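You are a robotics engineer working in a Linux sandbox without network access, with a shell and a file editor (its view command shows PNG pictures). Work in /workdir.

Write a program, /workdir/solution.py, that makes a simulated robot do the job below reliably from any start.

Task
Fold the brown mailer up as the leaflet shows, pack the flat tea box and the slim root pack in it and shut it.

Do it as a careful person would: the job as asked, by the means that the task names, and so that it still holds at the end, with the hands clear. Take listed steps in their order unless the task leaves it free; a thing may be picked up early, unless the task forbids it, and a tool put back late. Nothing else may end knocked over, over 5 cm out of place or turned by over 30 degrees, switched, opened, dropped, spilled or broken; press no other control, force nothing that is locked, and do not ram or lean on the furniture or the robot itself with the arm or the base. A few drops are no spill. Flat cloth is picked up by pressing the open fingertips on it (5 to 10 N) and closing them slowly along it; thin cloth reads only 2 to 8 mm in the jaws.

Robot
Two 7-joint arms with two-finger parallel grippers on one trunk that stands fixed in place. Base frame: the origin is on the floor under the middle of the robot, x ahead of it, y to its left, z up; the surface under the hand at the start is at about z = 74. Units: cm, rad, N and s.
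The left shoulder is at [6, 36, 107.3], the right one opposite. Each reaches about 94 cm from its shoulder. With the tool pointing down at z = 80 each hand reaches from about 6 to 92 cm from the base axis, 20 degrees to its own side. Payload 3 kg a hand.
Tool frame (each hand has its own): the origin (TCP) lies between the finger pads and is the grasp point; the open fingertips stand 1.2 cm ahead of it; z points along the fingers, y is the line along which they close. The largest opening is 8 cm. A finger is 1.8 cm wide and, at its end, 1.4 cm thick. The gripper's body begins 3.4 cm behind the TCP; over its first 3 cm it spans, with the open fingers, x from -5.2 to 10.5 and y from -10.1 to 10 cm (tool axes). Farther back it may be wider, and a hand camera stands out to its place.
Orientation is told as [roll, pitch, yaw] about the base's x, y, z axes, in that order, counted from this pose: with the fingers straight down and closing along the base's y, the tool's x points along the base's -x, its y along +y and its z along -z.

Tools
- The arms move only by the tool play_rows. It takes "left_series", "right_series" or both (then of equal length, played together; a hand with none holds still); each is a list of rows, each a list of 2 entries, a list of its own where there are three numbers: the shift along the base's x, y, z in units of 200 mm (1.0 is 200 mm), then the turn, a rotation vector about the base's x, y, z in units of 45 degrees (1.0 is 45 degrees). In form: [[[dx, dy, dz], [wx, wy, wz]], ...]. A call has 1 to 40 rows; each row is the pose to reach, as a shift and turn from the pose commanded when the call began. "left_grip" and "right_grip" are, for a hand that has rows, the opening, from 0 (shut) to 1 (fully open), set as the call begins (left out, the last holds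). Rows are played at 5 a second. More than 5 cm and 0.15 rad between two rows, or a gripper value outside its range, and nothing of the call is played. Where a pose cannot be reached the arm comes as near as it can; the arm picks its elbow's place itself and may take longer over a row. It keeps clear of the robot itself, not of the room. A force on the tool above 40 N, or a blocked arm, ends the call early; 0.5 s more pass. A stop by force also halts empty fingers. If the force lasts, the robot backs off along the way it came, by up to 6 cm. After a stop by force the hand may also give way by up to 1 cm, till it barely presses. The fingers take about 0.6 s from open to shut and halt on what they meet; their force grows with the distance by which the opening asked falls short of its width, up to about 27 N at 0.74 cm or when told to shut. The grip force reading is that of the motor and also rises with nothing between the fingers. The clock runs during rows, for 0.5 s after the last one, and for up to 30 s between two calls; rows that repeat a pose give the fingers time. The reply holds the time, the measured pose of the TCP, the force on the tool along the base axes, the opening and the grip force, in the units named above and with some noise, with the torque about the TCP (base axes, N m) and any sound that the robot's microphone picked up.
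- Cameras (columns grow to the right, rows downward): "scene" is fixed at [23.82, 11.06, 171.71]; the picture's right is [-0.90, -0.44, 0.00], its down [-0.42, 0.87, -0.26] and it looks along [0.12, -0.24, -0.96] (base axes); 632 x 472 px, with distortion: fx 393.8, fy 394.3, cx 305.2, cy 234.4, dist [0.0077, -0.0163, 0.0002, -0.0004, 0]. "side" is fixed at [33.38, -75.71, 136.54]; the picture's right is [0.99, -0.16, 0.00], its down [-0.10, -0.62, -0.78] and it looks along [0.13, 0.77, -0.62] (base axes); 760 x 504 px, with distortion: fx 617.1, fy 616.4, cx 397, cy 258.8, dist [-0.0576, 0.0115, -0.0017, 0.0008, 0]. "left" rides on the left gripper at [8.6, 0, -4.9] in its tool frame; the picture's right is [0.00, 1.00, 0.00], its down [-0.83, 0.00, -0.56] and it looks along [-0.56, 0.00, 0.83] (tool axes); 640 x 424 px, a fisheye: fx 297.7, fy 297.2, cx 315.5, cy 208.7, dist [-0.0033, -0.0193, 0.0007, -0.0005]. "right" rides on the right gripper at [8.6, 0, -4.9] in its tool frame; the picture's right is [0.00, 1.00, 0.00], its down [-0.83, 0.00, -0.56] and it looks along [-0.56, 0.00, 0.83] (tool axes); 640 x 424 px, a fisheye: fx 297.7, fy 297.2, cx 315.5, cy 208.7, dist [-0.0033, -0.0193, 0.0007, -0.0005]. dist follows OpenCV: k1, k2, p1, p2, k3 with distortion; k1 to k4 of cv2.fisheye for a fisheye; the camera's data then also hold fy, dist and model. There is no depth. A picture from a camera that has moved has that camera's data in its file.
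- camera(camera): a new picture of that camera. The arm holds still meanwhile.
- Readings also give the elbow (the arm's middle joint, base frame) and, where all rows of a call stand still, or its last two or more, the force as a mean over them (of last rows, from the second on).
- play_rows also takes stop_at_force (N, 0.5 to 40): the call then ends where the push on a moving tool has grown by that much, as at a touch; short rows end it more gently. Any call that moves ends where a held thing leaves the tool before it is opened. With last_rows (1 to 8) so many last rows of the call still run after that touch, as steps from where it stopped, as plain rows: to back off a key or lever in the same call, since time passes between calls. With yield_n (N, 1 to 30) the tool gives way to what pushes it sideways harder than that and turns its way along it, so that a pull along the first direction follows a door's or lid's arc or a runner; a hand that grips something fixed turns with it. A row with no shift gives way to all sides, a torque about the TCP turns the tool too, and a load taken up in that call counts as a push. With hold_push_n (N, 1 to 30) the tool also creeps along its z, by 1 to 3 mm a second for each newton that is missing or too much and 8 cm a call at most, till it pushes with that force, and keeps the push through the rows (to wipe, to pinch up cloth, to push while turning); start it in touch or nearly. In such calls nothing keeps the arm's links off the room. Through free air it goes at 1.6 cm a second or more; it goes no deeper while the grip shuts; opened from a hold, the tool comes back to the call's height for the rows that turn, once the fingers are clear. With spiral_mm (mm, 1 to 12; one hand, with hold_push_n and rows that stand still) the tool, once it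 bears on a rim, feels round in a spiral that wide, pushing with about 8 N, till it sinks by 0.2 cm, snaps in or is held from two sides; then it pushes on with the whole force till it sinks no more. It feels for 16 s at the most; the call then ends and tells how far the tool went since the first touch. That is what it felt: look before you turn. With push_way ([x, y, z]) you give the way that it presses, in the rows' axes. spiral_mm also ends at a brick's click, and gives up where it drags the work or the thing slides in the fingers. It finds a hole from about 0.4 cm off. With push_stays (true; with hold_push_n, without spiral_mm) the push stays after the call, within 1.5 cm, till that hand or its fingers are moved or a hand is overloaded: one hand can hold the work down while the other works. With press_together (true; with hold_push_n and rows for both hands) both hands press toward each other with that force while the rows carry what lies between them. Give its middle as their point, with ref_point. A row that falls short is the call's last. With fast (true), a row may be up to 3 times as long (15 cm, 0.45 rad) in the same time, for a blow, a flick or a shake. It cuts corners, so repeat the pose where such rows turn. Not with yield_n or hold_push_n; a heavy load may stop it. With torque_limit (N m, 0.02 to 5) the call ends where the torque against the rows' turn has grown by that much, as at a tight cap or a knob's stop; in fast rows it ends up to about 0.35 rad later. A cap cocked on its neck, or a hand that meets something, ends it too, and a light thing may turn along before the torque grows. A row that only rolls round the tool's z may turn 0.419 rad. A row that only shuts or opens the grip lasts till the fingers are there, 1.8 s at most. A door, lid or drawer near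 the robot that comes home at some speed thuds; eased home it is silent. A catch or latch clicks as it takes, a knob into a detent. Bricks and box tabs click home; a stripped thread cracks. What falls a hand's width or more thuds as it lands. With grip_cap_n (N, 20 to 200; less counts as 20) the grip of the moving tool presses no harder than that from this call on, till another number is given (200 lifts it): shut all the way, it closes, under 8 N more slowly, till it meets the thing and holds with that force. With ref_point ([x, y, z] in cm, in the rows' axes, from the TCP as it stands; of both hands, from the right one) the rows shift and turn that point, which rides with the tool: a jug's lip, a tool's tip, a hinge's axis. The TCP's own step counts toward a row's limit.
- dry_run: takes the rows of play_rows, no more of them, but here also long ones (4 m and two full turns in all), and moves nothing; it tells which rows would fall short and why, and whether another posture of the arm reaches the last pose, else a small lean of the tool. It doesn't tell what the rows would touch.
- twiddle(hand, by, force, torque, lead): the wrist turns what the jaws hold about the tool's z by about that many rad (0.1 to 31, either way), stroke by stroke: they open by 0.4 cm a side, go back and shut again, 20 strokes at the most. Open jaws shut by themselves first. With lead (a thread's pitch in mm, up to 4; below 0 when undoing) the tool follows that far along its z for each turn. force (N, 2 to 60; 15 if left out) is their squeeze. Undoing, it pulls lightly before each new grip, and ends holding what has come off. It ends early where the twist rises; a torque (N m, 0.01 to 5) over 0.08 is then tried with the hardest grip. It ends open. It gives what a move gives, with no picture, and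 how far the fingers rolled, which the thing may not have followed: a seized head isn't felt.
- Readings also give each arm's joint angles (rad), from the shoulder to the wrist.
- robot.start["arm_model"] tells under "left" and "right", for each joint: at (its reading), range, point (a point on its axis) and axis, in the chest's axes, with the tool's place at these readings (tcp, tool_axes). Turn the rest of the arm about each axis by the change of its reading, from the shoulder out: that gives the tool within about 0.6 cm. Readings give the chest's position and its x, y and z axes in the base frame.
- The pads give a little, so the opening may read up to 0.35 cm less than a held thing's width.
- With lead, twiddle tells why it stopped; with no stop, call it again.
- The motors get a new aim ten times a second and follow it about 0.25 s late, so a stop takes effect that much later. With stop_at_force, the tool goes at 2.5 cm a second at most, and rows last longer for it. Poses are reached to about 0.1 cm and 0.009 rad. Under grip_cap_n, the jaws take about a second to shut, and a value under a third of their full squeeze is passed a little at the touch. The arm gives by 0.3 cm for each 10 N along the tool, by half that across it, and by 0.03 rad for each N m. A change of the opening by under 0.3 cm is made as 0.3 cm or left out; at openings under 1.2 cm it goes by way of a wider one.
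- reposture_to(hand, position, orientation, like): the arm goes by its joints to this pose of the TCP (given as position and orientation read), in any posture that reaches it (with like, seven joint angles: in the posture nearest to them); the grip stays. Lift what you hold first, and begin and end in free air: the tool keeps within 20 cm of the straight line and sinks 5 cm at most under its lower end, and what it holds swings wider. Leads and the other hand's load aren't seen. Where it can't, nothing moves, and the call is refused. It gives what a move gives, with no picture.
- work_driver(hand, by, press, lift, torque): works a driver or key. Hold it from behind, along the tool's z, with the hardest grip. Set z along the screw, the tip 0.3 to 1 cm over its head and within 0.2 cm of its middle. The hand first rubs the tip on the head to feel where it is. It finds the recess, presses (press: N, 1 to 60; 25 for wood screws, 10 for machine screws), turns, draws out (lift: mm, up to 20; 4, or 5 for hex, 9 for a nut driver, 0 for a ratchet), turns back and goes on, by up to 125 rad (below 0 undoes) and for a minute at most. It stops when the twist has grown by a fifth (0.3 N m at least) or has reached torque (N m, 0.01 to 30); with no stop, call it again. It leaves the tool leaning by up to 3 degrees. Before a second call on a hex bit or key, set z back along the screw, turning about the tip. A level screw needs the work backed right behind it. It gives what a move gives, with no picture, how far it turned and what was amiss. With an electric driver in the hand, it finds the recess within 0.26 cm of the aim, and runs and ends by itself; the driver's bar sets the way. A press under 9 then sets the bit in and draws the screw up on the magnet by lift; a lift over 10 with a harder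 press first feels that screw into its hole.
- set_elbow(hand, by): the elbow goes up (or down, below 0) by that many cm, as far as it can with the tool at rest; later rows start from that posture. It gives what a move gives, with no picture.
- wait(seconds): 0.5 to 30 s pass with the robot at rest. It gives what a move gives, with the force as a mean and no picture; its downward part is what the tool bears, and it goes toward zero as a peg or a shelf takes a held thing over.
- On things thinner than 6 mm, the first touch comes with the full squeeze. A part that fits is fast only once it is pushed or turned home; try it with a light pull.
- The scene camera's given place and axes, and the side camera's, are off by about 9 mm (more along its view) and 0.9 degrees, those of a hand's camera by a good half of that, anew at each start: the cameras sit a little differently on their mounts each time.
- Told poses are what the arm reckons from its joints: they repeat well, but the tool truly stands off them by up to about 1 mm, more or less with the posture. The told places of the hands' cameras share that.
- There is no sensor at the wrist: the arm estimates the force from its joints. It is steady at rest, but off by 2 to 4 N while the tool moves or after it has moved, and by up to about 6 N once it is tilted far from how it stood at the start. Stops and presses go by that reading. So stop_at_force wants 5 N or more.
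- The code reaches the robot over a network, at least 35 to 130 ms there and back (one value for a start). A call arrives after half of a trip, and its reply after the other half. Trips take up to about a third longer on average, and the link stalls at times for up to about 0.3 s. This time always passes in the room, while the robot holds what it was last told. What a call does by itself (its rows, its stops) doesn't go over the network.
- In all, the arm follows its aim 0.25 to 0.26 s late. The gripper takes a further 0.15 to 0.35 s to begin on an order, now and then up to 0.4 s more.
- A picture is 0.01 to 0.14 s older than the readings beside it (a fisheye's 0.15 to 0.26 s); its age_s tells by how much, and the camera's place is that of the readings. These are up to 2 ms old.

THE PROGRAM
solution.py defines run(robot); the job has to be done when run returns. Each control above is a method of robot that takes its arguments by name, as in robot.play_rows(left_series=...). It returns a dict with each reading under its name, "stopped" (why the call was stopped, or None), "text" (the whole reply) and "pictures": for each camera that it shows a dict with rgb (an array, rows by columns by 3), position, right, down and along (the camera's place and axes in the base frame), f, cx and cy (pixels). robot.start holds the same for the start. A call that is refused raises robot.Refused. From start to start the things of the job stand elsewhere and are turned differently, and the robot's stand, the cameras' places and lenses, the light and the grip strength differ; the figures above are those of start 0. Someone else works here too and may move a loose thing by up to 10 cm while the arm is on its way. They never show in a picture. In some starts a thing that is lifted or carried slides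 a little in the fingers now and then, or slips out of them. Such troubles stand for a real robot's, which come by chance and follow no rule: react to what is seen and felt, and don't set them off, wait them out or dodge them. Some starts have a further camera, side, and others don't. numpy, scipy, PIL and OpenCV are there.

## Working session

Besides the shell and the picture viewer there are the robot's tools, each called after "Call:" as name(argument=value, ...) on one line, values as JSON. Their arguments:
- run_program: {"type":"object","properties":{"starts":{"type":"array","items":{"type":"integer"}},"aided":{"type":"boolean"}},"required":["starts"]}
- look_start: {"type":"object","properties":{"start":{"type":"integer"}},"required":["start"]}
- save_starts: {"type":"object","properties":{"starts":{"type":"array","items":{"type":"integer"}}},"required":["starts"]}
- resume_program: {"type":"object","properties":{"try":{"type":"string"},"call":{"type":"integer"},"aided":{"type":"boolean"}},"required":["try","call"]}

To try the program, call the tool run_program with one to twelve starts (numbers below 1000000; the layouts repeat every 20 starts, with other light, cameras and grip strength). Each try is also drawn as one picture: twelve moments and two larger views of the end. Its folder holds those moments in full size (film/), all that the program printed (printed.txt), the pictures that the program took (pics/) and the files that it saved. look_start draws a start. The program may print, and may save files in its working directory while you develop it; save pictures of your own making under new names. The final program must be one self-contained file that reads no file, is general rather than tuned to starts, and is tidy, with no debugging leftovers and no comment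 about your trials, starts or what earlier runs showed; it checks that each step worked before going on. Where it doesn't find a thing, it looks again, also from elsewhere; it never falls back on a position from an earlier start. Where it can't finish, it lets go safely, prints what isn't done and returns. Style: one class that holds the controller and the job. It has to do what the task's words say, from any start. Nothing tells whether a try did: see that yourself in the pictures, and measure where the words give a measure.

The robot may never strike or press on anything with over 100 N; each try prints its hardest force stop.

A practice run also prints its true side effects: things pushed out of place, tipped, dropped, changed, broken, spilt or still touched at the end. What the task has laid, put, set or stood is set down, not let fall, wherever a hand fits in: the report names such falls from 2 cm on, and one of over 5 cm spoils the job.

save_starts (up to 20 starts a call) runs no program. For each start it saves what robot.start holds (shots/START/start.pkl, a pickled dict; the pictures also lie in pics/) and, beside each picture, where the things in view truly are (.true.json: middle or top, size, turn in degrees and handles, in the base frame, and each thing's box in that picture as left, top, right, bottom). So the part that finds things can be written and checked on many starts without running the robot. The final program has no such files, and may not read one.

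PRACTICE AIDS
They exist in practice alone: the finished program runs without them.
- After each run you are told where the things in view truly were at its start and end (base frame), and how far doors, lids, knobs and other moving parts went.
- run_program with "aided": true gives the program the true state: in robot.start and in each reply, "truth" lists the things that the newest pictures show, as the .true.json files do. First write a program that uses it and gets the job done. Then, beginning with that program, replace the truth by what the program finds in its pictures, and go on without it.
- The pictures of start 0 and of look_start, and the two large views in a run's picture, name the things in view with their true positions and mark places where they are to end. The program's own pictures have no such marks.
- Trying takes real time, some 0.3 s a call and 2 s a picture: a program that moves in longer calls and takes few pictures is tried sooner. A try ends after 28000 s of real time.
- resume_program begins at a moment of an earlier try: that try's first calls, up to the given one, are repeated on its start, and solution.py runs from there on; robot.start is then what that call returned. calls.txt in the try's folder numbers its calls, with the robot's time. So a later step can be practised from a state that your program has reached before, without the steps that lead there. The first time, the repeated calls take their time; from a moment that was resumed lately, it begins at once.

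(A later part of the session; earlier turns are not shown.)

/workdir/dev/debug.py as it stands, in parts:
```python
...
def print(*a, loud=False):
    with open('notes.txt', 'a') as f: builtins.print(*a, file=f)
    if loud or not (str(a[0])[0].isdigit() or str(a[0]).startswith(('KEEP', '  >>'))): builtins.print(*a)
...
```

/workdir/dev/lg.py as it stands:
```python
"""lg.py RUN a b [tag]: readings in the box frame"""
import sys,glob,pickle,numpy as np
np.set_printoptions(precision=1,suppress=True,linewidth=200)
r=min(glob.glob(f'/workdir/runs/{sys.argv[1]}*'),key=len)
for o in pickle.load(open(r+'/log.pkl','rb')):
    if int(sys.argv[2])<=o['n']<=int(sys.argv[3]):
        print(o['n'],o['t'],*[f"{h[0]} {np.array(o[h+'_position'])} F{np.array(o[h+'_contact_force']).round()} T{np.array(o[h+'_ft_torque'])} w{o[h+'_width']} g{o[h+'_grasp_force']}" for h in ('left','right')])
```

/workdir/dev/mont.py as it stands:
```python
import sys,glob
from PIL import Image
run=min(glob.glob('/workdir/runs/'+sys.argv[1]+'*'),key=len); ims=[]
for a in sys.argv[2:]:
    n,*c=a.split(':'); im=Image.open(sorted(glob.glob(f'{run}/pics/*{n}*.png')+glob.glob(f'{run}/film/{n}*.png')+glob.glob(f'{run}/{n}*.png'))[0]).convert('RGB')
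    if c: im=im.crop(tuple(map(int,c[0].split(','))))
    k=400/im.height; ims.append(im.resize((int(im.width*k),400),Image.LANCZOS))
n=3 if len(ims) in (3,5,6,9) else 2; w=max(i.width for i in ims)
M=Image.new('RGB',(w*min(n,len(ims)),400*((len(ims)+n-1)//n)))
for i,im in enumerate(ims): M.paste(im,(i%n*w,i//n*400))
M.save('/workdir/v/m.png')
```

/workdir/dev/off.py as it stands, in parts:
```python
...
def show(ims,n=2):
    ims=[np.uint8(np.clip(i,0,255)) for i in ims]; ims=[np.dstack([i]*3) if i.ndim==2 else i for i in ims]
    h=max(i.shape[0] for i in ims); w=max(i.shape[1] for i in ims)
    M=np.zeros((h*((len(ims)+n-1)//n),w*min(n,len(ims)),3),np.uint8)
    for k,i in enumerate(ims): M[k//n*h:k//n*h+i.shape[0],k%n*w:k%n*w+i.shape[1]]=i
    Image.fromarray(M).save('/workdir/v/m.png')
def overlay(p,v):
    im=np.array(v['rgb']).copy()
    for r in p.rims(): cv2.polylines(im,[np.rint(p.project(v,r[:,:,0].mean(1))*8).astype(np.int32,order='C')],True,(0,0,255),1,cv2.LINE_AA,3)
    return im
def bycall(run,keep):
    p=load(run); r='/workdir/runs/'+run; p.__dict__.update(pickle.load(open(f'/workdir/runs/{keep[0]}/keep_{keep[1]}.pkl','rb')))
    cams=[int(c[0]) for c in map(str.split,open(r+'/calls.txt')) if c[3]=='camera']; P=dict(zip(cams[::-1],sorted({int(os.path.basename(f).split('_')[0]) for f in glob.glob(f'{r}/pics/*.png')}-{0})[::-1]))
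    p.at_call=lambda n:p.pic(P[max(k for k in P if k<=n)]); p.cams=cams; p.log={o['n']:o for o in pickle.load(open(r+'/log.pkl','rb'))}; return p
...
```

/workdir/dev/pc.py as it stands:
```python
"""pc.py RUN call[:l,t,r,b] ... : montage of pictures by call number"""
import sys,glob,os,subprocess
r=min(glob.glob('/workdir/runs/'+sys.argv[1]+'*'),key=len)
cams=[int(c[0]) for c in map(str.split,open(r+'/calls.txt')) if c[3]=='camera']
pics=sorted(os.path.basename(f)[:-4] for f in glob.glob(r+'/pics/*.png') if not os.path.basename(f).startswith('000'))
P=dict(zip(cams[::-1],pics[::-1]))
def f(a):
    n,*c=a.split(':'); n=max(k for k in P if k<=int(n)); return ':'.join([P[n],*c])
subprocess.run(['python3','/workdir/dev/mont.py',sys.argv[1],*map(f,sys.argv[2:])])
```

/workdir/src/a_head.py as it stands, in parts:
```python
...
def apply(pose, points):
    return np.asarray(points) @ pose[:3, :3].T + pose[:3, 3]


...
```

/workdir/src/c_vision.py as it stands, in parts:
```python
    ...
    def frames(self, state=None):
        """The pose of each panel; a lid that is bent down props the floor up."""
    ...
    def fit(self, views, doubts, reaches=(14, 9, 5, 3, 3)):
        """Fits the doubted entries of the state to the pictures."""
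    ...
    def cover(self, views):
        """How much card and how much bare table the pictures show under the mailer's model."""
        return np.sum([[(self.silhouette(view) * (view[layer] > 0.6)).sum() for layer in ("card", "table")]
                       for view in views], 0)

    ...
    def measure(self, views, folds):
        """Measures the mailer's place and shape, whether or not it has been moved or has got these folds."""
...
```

```bash
cd /workdir && dev/nt 079_start9 | awk '/KEEP 8/,0' | cut -c1-260 | head -70
```

```text
KEEP 8 350 681.9
357 flip l42 Fr(1,-2,12)
360 rest l9 Fr(2,-2,11)
369 measured 2 0.009 91 90 8 73
KEEP 9 369 717.7
376 56 l34 t75 tea(-0.2,0.7,1.1,-0,t0) roo(0.5,2.3,2.8,-0,t0) Fr(2,-1,6)
379 50 l41 t89
382 46 l45 t99
385 42 e(-0.36,0.55,-1.4) l50 t104
388 33 e(-0.46,0.54,-1.4) l57 roo(0.2,2.6,2.8,-2,t0) Fl(1,1,6)
391 24 e(-0.49,0.84,-1.4) b93 l67 t91 Rw92 tea(-0.4,1.1,1.1,-2,t0)
394 15 e(-0.48,0.74,-1.4) l74 t75 Rw89
397 7 e(-0.59,0.83,-1.4) l81 t73
400 -1.5 e(-0.50,0.94,-1.4) f91 l85 t54 roo(0.1,2.9,2.8,-2,t0) Fl(-2,0,13)
404 pressed e(-0.57,1.63,-2.4) t31 tea(-0.4,2.0,1.1,-3,t0) roo(0.2,3.5,2.8,-2,t0) Fl(-3,-2,22)
413 measured 2 0.051 92 90 18 72 b91 l37 t56 tea(0.1,0.5,1.1,-1,t0) roo(0.6,2.0,2.8,-0,t0)
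420 56 l40 t64 tea(-0.2,0.5,1.1,-1,t0)
423 50 e(-0.49,0.38,-1.1) l47 t80
426 46 e(-0.56,0.87,-3.1) l52 t82 tea(-0.3,1.2,1.1,-4,t0) roo(0.3,2.7,2.8,-3,t0)
429 42 e(-0.62,1.27,-4.1) l56 tea(-0.4,1.6,1.1,-5,t0) roo(0.4,3.0,2.8,-4,t0)
432 33 e(-0.65,1.47,-5.1) l64 t76
435 24 e(-0.65,1.47,-5.1) l71 t70
438 15 e(-0.63,1.37,-4.1) b93 l77
441 7 e(-0.65,1.47,-5.1) b91 l83 t67
444 -1.5 e(-0.65,1.47,-5.1) l86 t51 Fl(-2,-1,12)
448 pressed e(-0.56,1.58,-3.1) l89 t2 roo(0.1,3.3,2.8,-3,t0) Fl(-3,-1,21)
458 measured 2 0.029 92 90 39 73 l40 t27 tea(0.2,0.4,1.1,-1,t0) roo(0.6,1.9,2.8,1,t0)
465 56 l47 t31
468 50 l57 t33 tea(-0.1,0.6,1.1,-1,t0)
471 46 e(-0.49,0.40,-1.5) l63
474 42 e(-0.62,0.58,-2.5) b89 l68 tea(-0.3,0.8,1.1,-3,t0) roo(0.3,2.3,2.8,-2,t0)
477 33 e(-0.66,0.78,-2.5) b91 l75
480 24 e(-0.68,0.87,-2.5) l81 roo(0.0,2.5,2.8,-3,t0)
483 15 e(-0.68,0.87,-2.5)
486 7 e(-0.70,0.97,-2.5) l83 tea(-0.3,1.1,1.1,-3,t0)
489 -1.5 e(-0.70,0.97,-2.5) l87 t30 Fl(-1,1,10)
493 pressed e(-0.71,1.58,-4.5) f90 l89 t2 tea(-0.2,1.8,1.1,-5,t0) roo(0.0,3.1,2.8,-4,t0) Fl(-4,0,20)
503 measured 2 0.028 92 90 41 74 l41 t25 tea(0.4,0.3,1.1,-1,t0) roo(0.6,1.7,2.8,-0,t0)
EXC ['rest_of_job:1159', 'see_through:1154', 'see_through:1077', 'attempt:1059', 'act:1152'] ValueError: no retry shut the lid
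```

```bash
cd /workdir && for r in 079_start3 078_start12 077_start19 063_start14 063_start7; do echo == $r; cat runs/$r/notes.txt | awk '/KEEP 8/,0' | cut -c1-200 | head -22; done; echo == 079_start1;  cat runs/079_start1/notes.txt | awk '/KEEP 8/,0' | cut -c1-200 | head -18
```

```text
== 079_start3
KEEP 8 335 662.1
342 flip e(-0.16,-0.09,0.7) l42 Fr(-3,-1,8)
345 rest e(-0.16,-0.09,0.7) b91 l9 Fr(-3,-1,8)
353 measured 2 0.007 91 90 10 70 e(-0.14,0.03,0.1)
KEEP 9 353 698.2
360 56 e(-0.22,0.24,1.1) l34 t79 tea(-1.2,0.4,1.1,1,t0) roo(0.5,2.2,2.8,-1,t0) Fr(-3,-1,11)
363 50 e(-0.22,0.24,1.1) l41 t92 Fr(-3,-1,11)
366 46 e(-0.22,0.24,1.1) l45 t102 Fr(-3,-1,10)
369 42 e(-0.22,0.24,1.1) l49 t111 Fr(-3,-1,10)
372 33 e(-0.22,0.24,1.1) l58 t114 Fr(-3,-1,10)
375 24 e(-0.22,0.24,1.1) l67 t104 Rw90 Fr(-3,-1,10)
378 15 e(-0.22,0.24,1.1) l76 t100 Fr(-3,-1,10)
381 7 e(-0.22,0.24,1.1) l84 t95 Fr(-3,-1,10)
384 -1.5 e(-0.22,0.24,1.1) l92 t88 Fr(-3,-2,9)
388 pressed e(-0.20,0.34,1.1) b93 Fl(-4,-5,7) Fr(-2,-2,9)
397 measured 2 0.008 90 90 86 88 e(-0.13,-0.01,0.2) b91
KEEP 10 397 748.8
ALL DONE
== 078_start12
KEEP 8 383 745.0
390 flip e(-0.01,-0.05,-1.3) l42 Fl(-0,-1,11)
393 rest e(-0.01,-0.05,-1.3) l9 Fl(-1,-1,11)
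402 measured 2 0.012 90 90 10 72 e(-0.02,0.06,0.0)
KEEP 9 402 782.1
409 56 e(0.04,0.37,-1.0) l35 t76 tea(0.1,0.5,1.1,-2,t0) roo(-0.2,2.6,2.8,0,t0) Fl(-1,-5,13)
412 50 e(0.04,0.37,-1.0) b92 l41 t90 Lw96 Fl(-1,-4,13)
415 46 e(0.04,0.37,-1.0) l45 t100 Fl(-1,-4,13)
418 42 e(0.04,0.37,-1.0) l49 t108 Fl(-1,-4,13)
421 33 e(0.04,0.37,-1.0) b90 l59 Lw94 Fl(-1,-4,13)
424 24 e(0.04,0.37,-1.0) l66 t106 Lw98 Fl(-2,-4,13)
427 15 e(0.14,0.39,-1.0) b93 l75 t101 Lw96 Fl(-2,-3,9)
430 7 e(0.14,0.39,-1.0) l82 t97 Lw93 Fl(-3,-3,10)
433 -1.5 e(0.14,0.39,-1.0) l92 t88 Fl(-3,-2,10)
437 pressed e(0.14,0.39,-1.0) Fl(-2,-3,10) Fr(2,-1,7)
447 measured 2 0.008 89 90 84 91 e(-0.03,0.06,-0.7) b91 tea(0.1,0.2,1.1,-2,t0) roo(-0.1,2.2,2.8,-1,t0)
KEEP 10 447 833.1
ALL DONE
== 077_start19
KEEP 8 379 706.1
386 flip e(0.28,-0.66,-4.5) l38 tea(0.5,-0.6,1.2,-6,t0) roo(0.6,-0.7,2.9,2,t0) Fl(-3,3,14)
389 rest e(0.28,-0.66,-4.5) l9 Fl(-3,3,13)
394 56 e(0.39,-0.76,-4.5) l26 t96 Fl(-3,3,14)
397 50 e(0.39,-0.76,-4.5) l33 t111 Fl(-3,3,13)
400 46 e(0.38,-0.66,-4.5) l38 t120 Fl(-3,3,14)
403 42 e(0.38,-0.66,-4.5) l41 t127 Fl(-3,3,14)
406 33 e(0.38,-0.66,-4.5) l50 Fl(-3,3,13)
409 24 e(0.38,-0.66,-4.5) l58 t124 Fl(-4,3,13)
412 15 e(0.38,-0.66,-4.5) l66 t120 Fl(-6,2,9) Fr(2,-2,10)
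415 7 e(0.38,-0.46,-3.5) b88 l80 t98 Fl(-3,3,6) Fr(4,-4,11)
418 -1.5 e(0.48,-0.36,-2.5) l92 t88 tea(0.6,-0.3,1.1,-4,t0) roo(0.6,-0.4,2.8,4,t0) Fl(-4,2,10)
422 pressed e(0.47,-0.26,-2.5) b91 Fl(-4,3,9) Fr(1,-4,8)
431 measured 2 0.010 90 90 85 90 e(0.06,0.05,-0.1) tea(0.2,0.1,1.1,-2,t0) roo(0.3,-0.0,2.8,6,t0)
KEEP 9 431 774.2
ALL DONE
== 063_start14
KEEP 8 315 597.1
322 flip e(0.15,-0.04,-0.8) l42 Fl(1,1,8)
325 rest e(0.15,-0.04,-0.8) l9 Fl(1,-0,8)
330 56 e(0.16,-0.14,-0.8) l32 t83 Fl(-1,0,8)
333 50 e(0.16,-0.14,-0.8) l40 t97 Fl(-1,0,8)
336 46 e(0.16,-0.14,-0.8) l44 t108 Fl(-1,0,8)
339 42 e(0.15,-0.04,-0.8) b93 l48 t115 Fl(-0,0,8)
342 33 e(0.15,-0.04,0.2) b91 l57 Fl(-0,1,8)
345 24 e(0.15,-0.04,0.2) f90 l65 t111 Fl(-0,1,8)
348 15 e(0.15,-0.04,0.2) l73 t102 Lw91 Fl(-0,1,8)
351 7 e(0.15,-0.04,0.2) l82 t97 Fl(0,1,8)
354 -1.5 e(0.15,-0.04,0.2) l92 t88 Fl(0,0,8)
358 pressed e(0.15,-0.04,0.2) Fl(0,-1,8) Fr(4,-2,9)
367 measured 2 0.010 90 90 83 87 e(0.07,-0.05,0.1)
KEEP 9 367 668.3
ALL DONE
== 063_start7
KEEP 8 335 647.0
342 flip e(-0.38,-0.79,4.9) b91 l38 Rw92 Fr(0,-0,10)
345 rest e(-0.38,-0.79,4.9) l9 Fr(-0,-0,10)
350 56 e(-0.38,-0.79,4.9) l27 t97 Fr(2,-0,10)
353 50 e(-0.38,-0.79,4.9) l34 t111 Fr(2,0,10)
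356 46 e(-0.38,-0.79,4.9) l39 t119 Fr(2,1,10)
359 42 e(-0.38,-0.69,4.9) l43 t127 Fr(2,1,10)
362 33 e(-0.38,-0.69,4.9) l52 Fr(2,1,10)
365 24 e(-0.38,-0.69,4.9) l60 Fr(2,1,8)
368 15 e(-0.38,-0.69,4.9) l66 t122 Fl(-3,-2,14) Fr(2,1,8)
371 7 e(-0.38,-0.69,3.9) b88 l75 t107 Fl(-2,-3,18) Fr(2,1,8)
374 -1.5 e(-0.38,-0.09,1.9) b90 l92 t88 Fl(-2,-3,7) Fr(3,1,10)
378 pressed e(-0.48,-0.19,1.9) Fl(-2,-1,10) Fr(1,1,8)
387 measured 2 0.007 89 90 85 86 e(0.04,-0.03,0.1)
KEEP 9 387 719.8
ALL DONE
== 079_start1
KEEP 8 331 655.4
338 flip e(0.01,-0.04,-0.9) l43 Lw105 Fl(-1,-1,15)
341 rest e(0.01,-0.04,-0.9) l9 Lw94 Fl(-1,-0,16)
349 measured 2 0.009 90 91 7 69 e(-0.06,-0.00,-0.1) l8
KEEP 9 349 692.9
356 56 e(0.09,0.69,0.9) l37 tea(0.1,0.8,1.1,-0,t0) roo(0.9,2.2,2.8,5,t0) Fl(-2,-0,11)
359 50 e(0.09,0.69,0.9) b92 l43 t83 Fl(-1,-0,11)
362 46 e(0.09,0.69,0.9) l47 t94 Fl(-2,-1,10)
365 42 e(0.09,0.69,0.9) l52 t100 Fl(-2,-0,10)
368 33 e(0.19,0.68,0.9) l57 t102 Fl(-2,-0,10) Fr(0,-0,9)
371 24 e(0.19,0.68,0.9) l67 t92 Rw88 Fl(-2,-1,10) Fr(-1,-2,6)
374 15 e(0.19,0.68,0.9) l76 t76 roo(0.6,2.4,2.8,5,t0) Fl(-2,-2,11)
377 7 e(0.19,0.68,0.9) l82 t70 Fl(-2,-2,11)
380 -1.5 e(0.19,0.68,0.9) f91 l85 t54 Fl(-2,-1,10) Fr(2,-5,14)
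384 pressed e(0.34,1.37,4.9) l89 t1 tea(0.3,1.5,1.1,4,t0) roo(0.6,3.0,2.8,8,t0) Fl(-1,-0,11) Fr(3,-3,21)
393 measured 2 0.041 93 91 27 66 e(0.01,0.03,-0.6) l39 t26 tea(0.0,0.1,1.1,-2,t0) roo(0.5,1.5,2.8,2,t0)
400 56 e(0.23,0.10,-0.6) l48 t31 Fl(-1,-1,10)
403 50 e(0.23,0.10,-0.6) l58 t33 Fl(-2,-1,6)
```

```bash
cd /workdir && python3 dev/lg.py 079_start9 369 404; python3 dev/pc.py 079_start9 375 376 385 388 391 394
```

```text
370 722.7 l [ 47.  40. 101.] F[ 1. -1.  1.] T[0.  0.  0.2] w8.0 g0.1 r [39.3 -4.2 82.4] F[-1. -0.  2.] T[-0.3 -0.   0.1] w4.02 g0.0
371 724.7 l [ 47.   39.9 101. ] F[ 1. -1.  1.] T[0.  0.  0.2] w8.0 g0.2 r [39.3 -4.2 81.3] F[-2. -1. 11.] T[-0.1 -0.  -0.1] w4.02 g0.1
372 728.5 l [45.1  6.  91.7] F[2. 1. 2.] T[ 0.  -0.1  0.4] w5.5 g0.0 r [39.3 -4.3 81.3] F[-2. -2. 10.] T[-0.1 -0.2 -0. ] w4.02 g0.0
373 730.3 l [41.8  5.7 88.2] F[ 4. -2.  2.] T[0.2 0.2 0.4] w5.5 g0.7 r [39.3 -4.3 81.3] F[-2. -2. 10.] T[-0.1 -0.2 -0. ] w4.02 g0.0
374 732.3 l [40.4  5.7 87.2] F[ 2. -0.  2.] T[0.1 0.  0.2] w4.41 g0.4 r [39.2 -4.3 81.1] F[-1. -2.  6.] T[-0.2 -0.2  0. ] w3.98 g0.0
377 734.7 l [39.8  5.9 86.2] F[ 0. -1.  2.] T[0.1 0.1 0.3] w3.9 g0.1 r [39.3 -4.3 81.1] F[-1. -1.  4.] T[-0.1 -0.1 -0.1] w4.02 g0.1
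380 736.2 l [39.7  5.9 85.6] F[ 1. -1.  4.] T[0.2 0.2 0.3] w3.63 g0.8 r [39.3 -4.3 81. ] F[-1. -1.  3.] T[-0.1 -0.1 -0.1] w4.02 g0.0
383 737.8 l [39.7  6.  85. ] F[-0.  1.  2.] T[0.  0.2 0.3] w3.35 g1.0 r [39.3 -4.3 81. ] F[-1. -1.  3.] T[-0.  -0.1 -0.1] w4.02 g0.4
386 740.0 l [39.4  5.8 84.1] F[ 1. -1.  6.] T[-0.   0.1  0.3] w3.59 g2.0 r [39.3 -4.3 81. ] F[-1. -1.  2.] T[ 0.1 -0.1 -0.1] w4.02 g0.0
389 742.3 l [39.   5.9 83. ] F[-1. -1.  3.] T[0.  0.1 0.3] w3.98 g0.9 r [39.3 -4.3 80.9] F[-1. -2.  1.] T[-0.  -0.2  0. ] w4.02 g0.3
392 743.8 l [38.8  5.9 82.5] F[ 2. -2.  4.] T[0.2 0.1 0.2] w3.94 g0.5 r [39.3 -4.3 80.9] F[-0. -2. -1.] T[-0.  -0.1 -0. ] w4.02 g0.2
395 745.4 l [39.   5.9 82.1] F[ 1. -0.  3.] T[-0.1  0.2  0.2] w4.33 g0.0 r [39.3 -4.3 80.9] F[-0. -2. -1.] T[ 0.  -0.1  0. ] w4.02 g0.0
398 747.0 l [39.1  5.9 81.8] F[ 0.  2. 13.] T[ 0.  -0.1  0.1] w4.33 g0.0 r [39.3 -4.2 80.9] F[ 0. -1. -1.] T[0.1 0.1 0. ] w4.02 g0.1
401 749.1 l [39.   5.9 83.5] F[ 1. -2.  1.] T[0.1 0.1 0.1] w4.37 g0.1 r [39.3 -4.2 80.9] F[-1. -1. -0.] T[-0.   0.  -0.1] w4.02 g0.1
402 751.0 l [38.5  4.4 83.4] F[ 1. -0.  1.] T[0.  0.1 0.3] w0.0 g28.5 r [39.3 -4.2 80.9] F[-1. -1.  1.] T[-0.2 -0.  -0. ] w4.02 g0.0
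403 755.2 l [38.4  4.4 81.6] F[-2.  3. 22.] T[0.4 0.2 0.4] w0.0 g27.9 r [39.3 -4.2 80.9] F[-1. -1.  0.] T[-0.1  0.  -0.1] w4.02 g0.1
```

View /workdir/v/m.png

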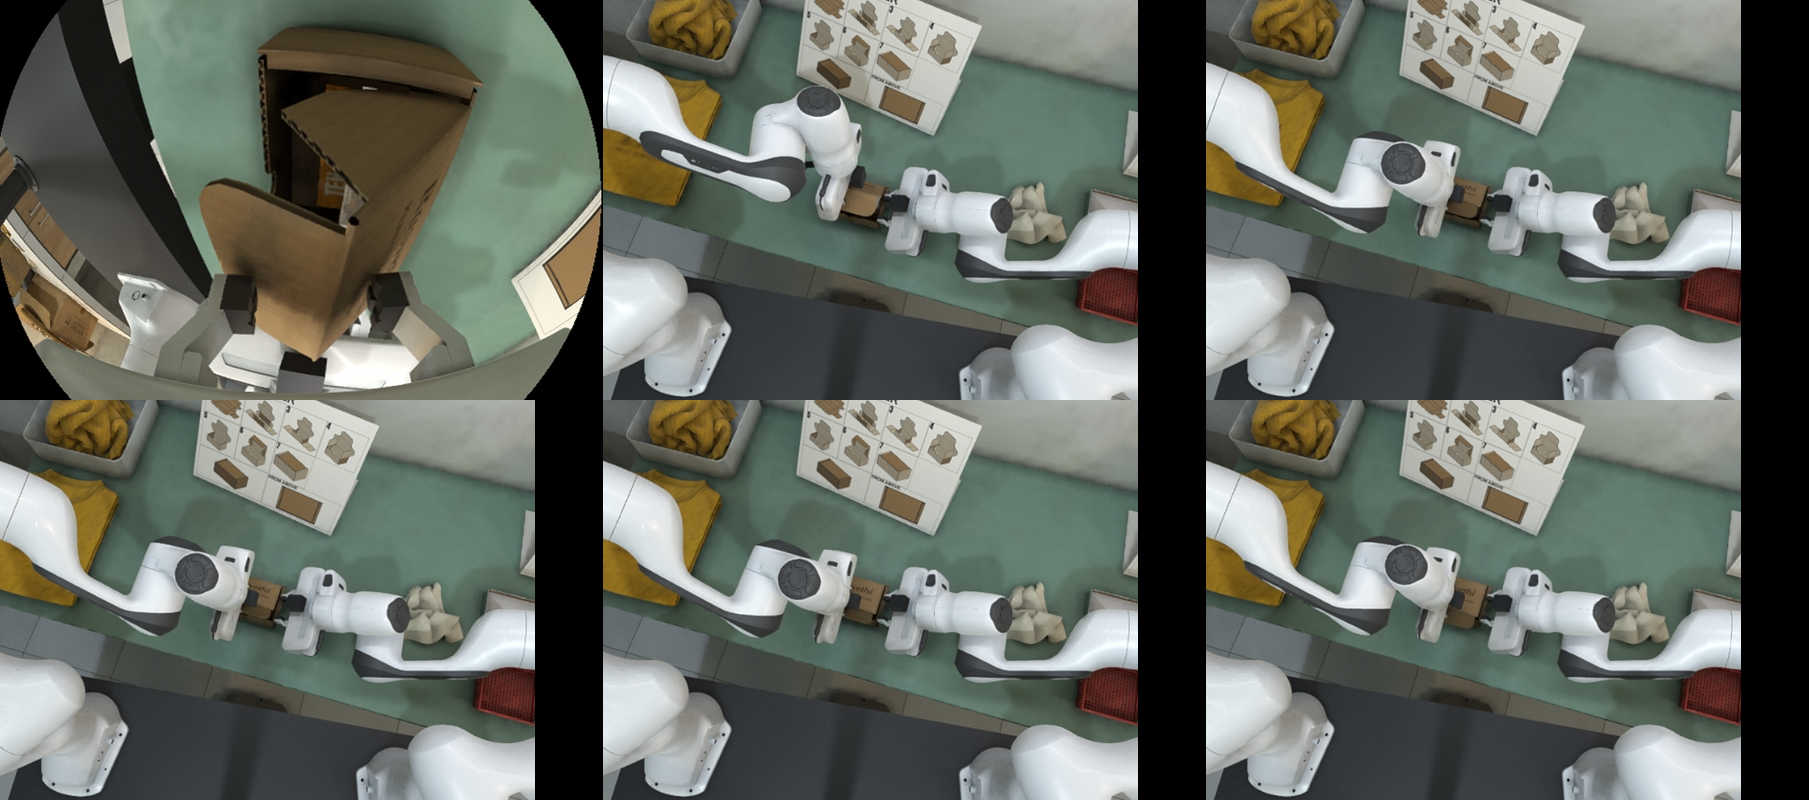

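```bash
cd /workdir && cat > dev/o1.py <<'E'
exec(open('/workdir/dev/off.py').read())
for run,k,calls in (('079_start1',9,(355,358,361,364,367,370,373)),('079_start9',9,(375,378,381,384,387,390,393)),('079_start3',9,(359,362,365,368,371,374,377)),('078_start12',9,(408,411,414,417,420,423,426))):
    p=bycall(run,(run,k)); s0=dict(p.state); b0=p.box; ims=[]
    for c,(sl,t) in zip(calls,((56,80),(50,95),(46,106),(42,115),(33,117),(24,112),(15,104))):
        v=p.at_call(c); p.state=s0|{'lid':90-sl,'tuck':t}
        p.fit([v],{'x':0.5,'y':0.5,'yaw':3,'lid':4,'tuck':10},(20,14,9,5,3))
        e=np.linalg.inv(b0)@p.box
        tip=apply(np.linalg.inv(p.box)@p.frames()['tuck'],[0,5,0])
        print(run,c,v['camera'],sl,e[:2,3],round(p.state['yaw']-s0['yaw'],1),round(p.state['lid']),round(p.state['tuck']),tip)
        ims.append(overlay(p,v))
    if run=='079_start1': show(ims[1:],3)
E
python3 dev/o1.py
```

```text
079_start1 355 right 56 [-0.06  0.57] 0.8 35 76 [ 0.   -5.36 11.22]
079_start1 358 right 50 [-0.06  0.6 ] 0.9 43 83 [ 0.   -5.71  9.15]
079_start1 361 right 46 [-0.05  0.62] 0.9 47 94 [ 0.   -5.23  7.81]
079_start1 364 right 42 [-0.05  0.65] 1.0 51 100 [ 0.   -4.85  6.9 ]
079_start1 367 right 33 [-0.03  0.65] 1.4 62 116 [ 0.   -3.52  4.91]
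079_start1 370 right 24 [-0.06  0.48] -2.4 67 99 [ 0.   -4.88  4.28]
079_start1 373 right 15 [-0.03  0.66] 1.4 75 76 [-0.   -6.49  3.49]
079_start9 375 left 56 [-0.1   0.31] -0.7 34 75 [ 0.   -5.13 11.61]
079_start9 378 left 50 [-0.22  0.33] -0.7 41 89 [-0.   -5.15  9.28]
079_start9 381 left 46 [-0.22  0.39] -1.0 46 98 [ 0.   -4.75  7.97]
079_start9 384 left 42 [-0.33  0.6 ] -1.5 50 103 [-0.   -4.5   7.14]
079_start9 387 left 33 [-0.34  0.64] -1.8 57 117 [ 0.   -3.42  5.75]
079_start9 390 left 24 [-0.43  0.07] -1.7 65 110 [-0.   -3.9   4.67]
079_start9 393 left 15 [-0.47  0.77] -2.0 75 104 [ 0.   -4.09  3.07]
079_start3 359 left 56 [-0.11  0.05] 1.1 35 82 [-0.   -4.86 10.99]
079_start3 362 left 50 [-0.06  0.08] 1.2 42 94 [-0.   -4.79  8.86]
079_start3 365 left 46 [-0.07  0.08] 1.1 45 104 [-0.   -4.27  7.89]
079_start3 368 left 42 [-0.08  0.15] 1.1 50 112 [ 0.   -3.7   6.93]
079_start3 371 left 33 [-0.06  0.21] 0.7 59 117 [-0.   -3.35  5.55]
079_start3 374 left 24 [-0.09  0.23] 0.4 68 113 [-0.   -3.52  4.18]
079_start3 377 left 15 [-0.1   0.25] 0.6 77 105 [-0.   -3.84  2.85]
078_start12 408 right 56 [-0.04  0.28] -0.6 34 80 [ 0.   -4.9  11.19]
078_start12 411 right 50 [-0.04  0.3 ] -0.6 40 92 [ 0.   -4.75  9.47]
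078_start12 414 right 46 [-0.01  0.33] -0.6 47 100 [ 0.   -4.56  7.79]
078_start12 417 right 42 [-0.02  0.43] -0.4 49 109 [-0.   -3.99  7.09]
078_start12 420 right 33 [-0.02  0.45] -0.6 57 117 [ 0.   -3.36  5.74]
078_start12 423 right 24 [-0.    0.41] -0.4 66 112 [ 0.   -3.69  4.48]
078_start12 426 right 15 [-0.01  0.4 ] -0.3 76 103 [ 0.   -4.09  2.98]
```

View /workdir/v/m.png

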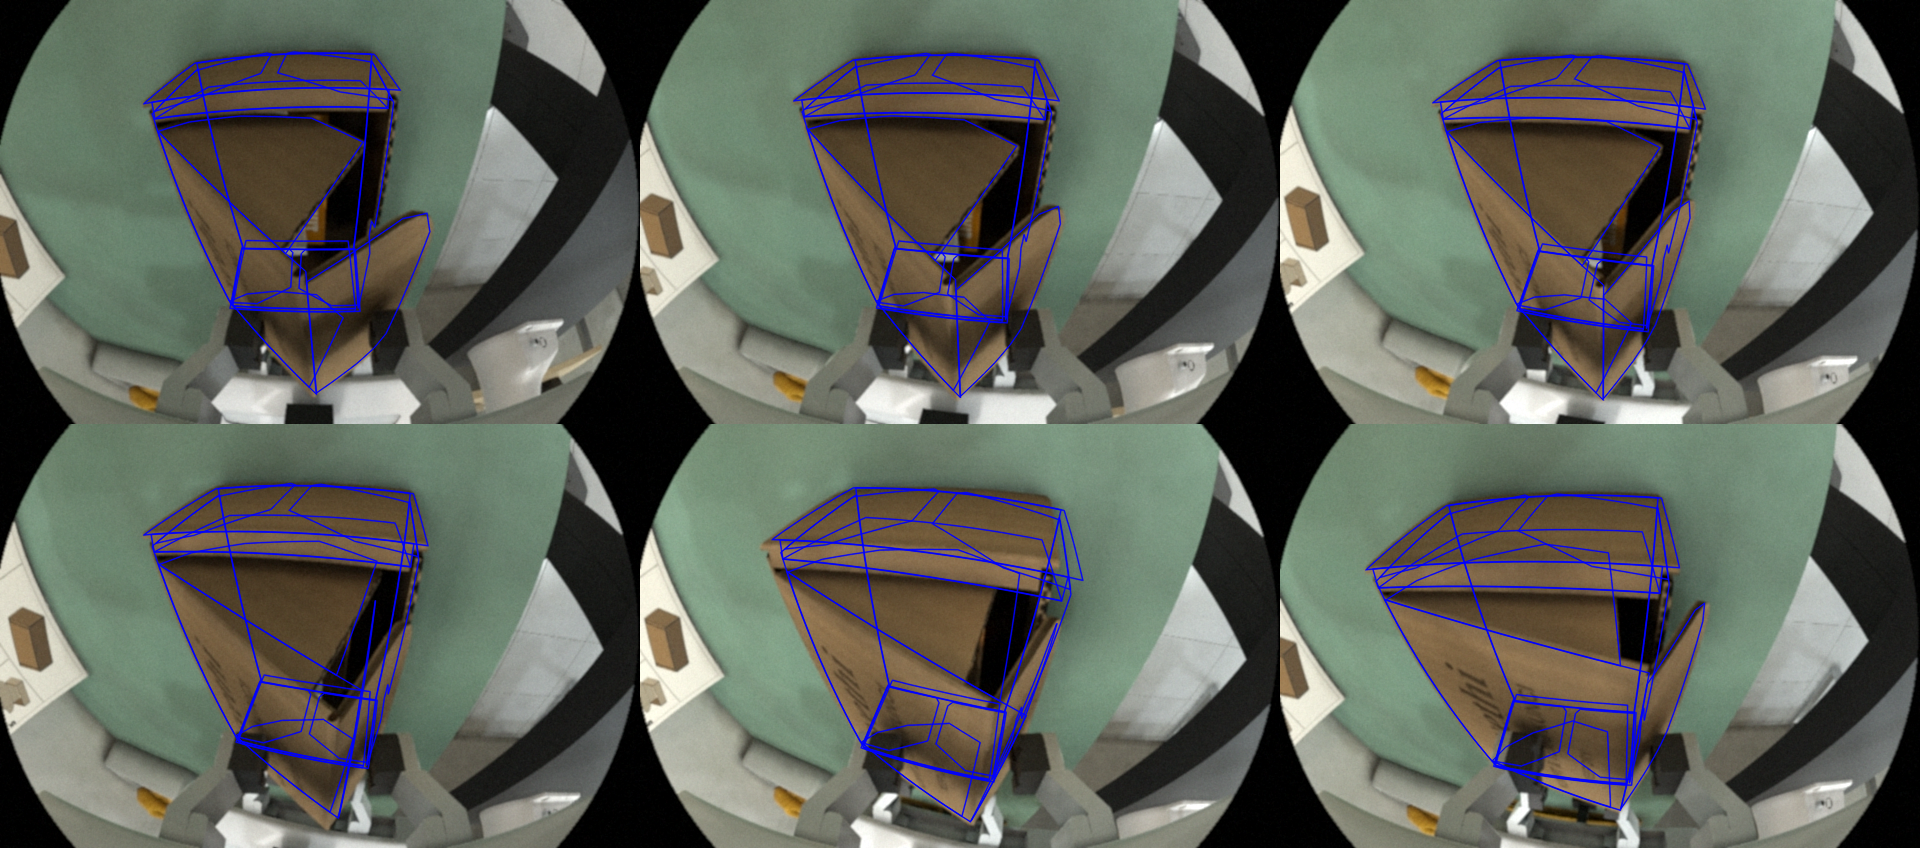

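```bash
cd /workdir && cp -r src src_ctx9
cat > dev/o2.py <<'E'
exec(open('/workdir/dev/off.py').read())
for run,k,c in (('079_start1',9,373),('079_start9',9,393),('079_start3',9,377),('078_start12',9,426)):
    p=bycall(run,(run,k)); s0=dict(p.state); b0=p.box
    v=p.at_call(c-15); p.state=s0|{'lid':40,'tuck':95}
    p.measure([v],{})
    e=np.linalg.inv(b0)@p.box
    print(run,e[:2,3],round(p.state['yaw']-s0['yaw'],1),[round(p.state[k]) for k in ('front','back','lid','tuck')],p.cover([v]))
    v=p.at_call(c); p.state.update({'lid':75,'tuck':104})
    p.measure([v],{'tuck':75})
    e=np.linalg.inv(b0)@p.box
    print('   ',e[:2,3],round(p.state['yaw']-s0['yaw'],1),[round(p.state[k]) for k in ('front','back','lid','tuck')],p.cover([v]))
E
python3 dev/o2.py
```

```text
079_start1 [-0.06  0.62] 0.9 [90, 91, 43, 83] [58694.    68.]
    [-0.03  0.66] 1.4 [91, 91, 76, 75] [70454.   147.]
079_start9 [-0.22  0.47] -0.8 [89, 92, 41, 89] [55426.   160.]
    [-0.48  0.83] -1.6 [91, 91, 74, 74] [69480.   211.]
079_start3 [-0.07  0.32] 1.2 [89, 92, 41, 93] [63816.   214.]
    [-0.11  0.34] 0.7 [90, 91, 77, 106] [78573.   480.]
078_start12 [-0.05  0.42] -0.6 [90, 91, 39, 94] [55883.    55.]
    [-0.01  0.45] -0.6 [90, 91, 76, 106] [66386.   176.]
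```

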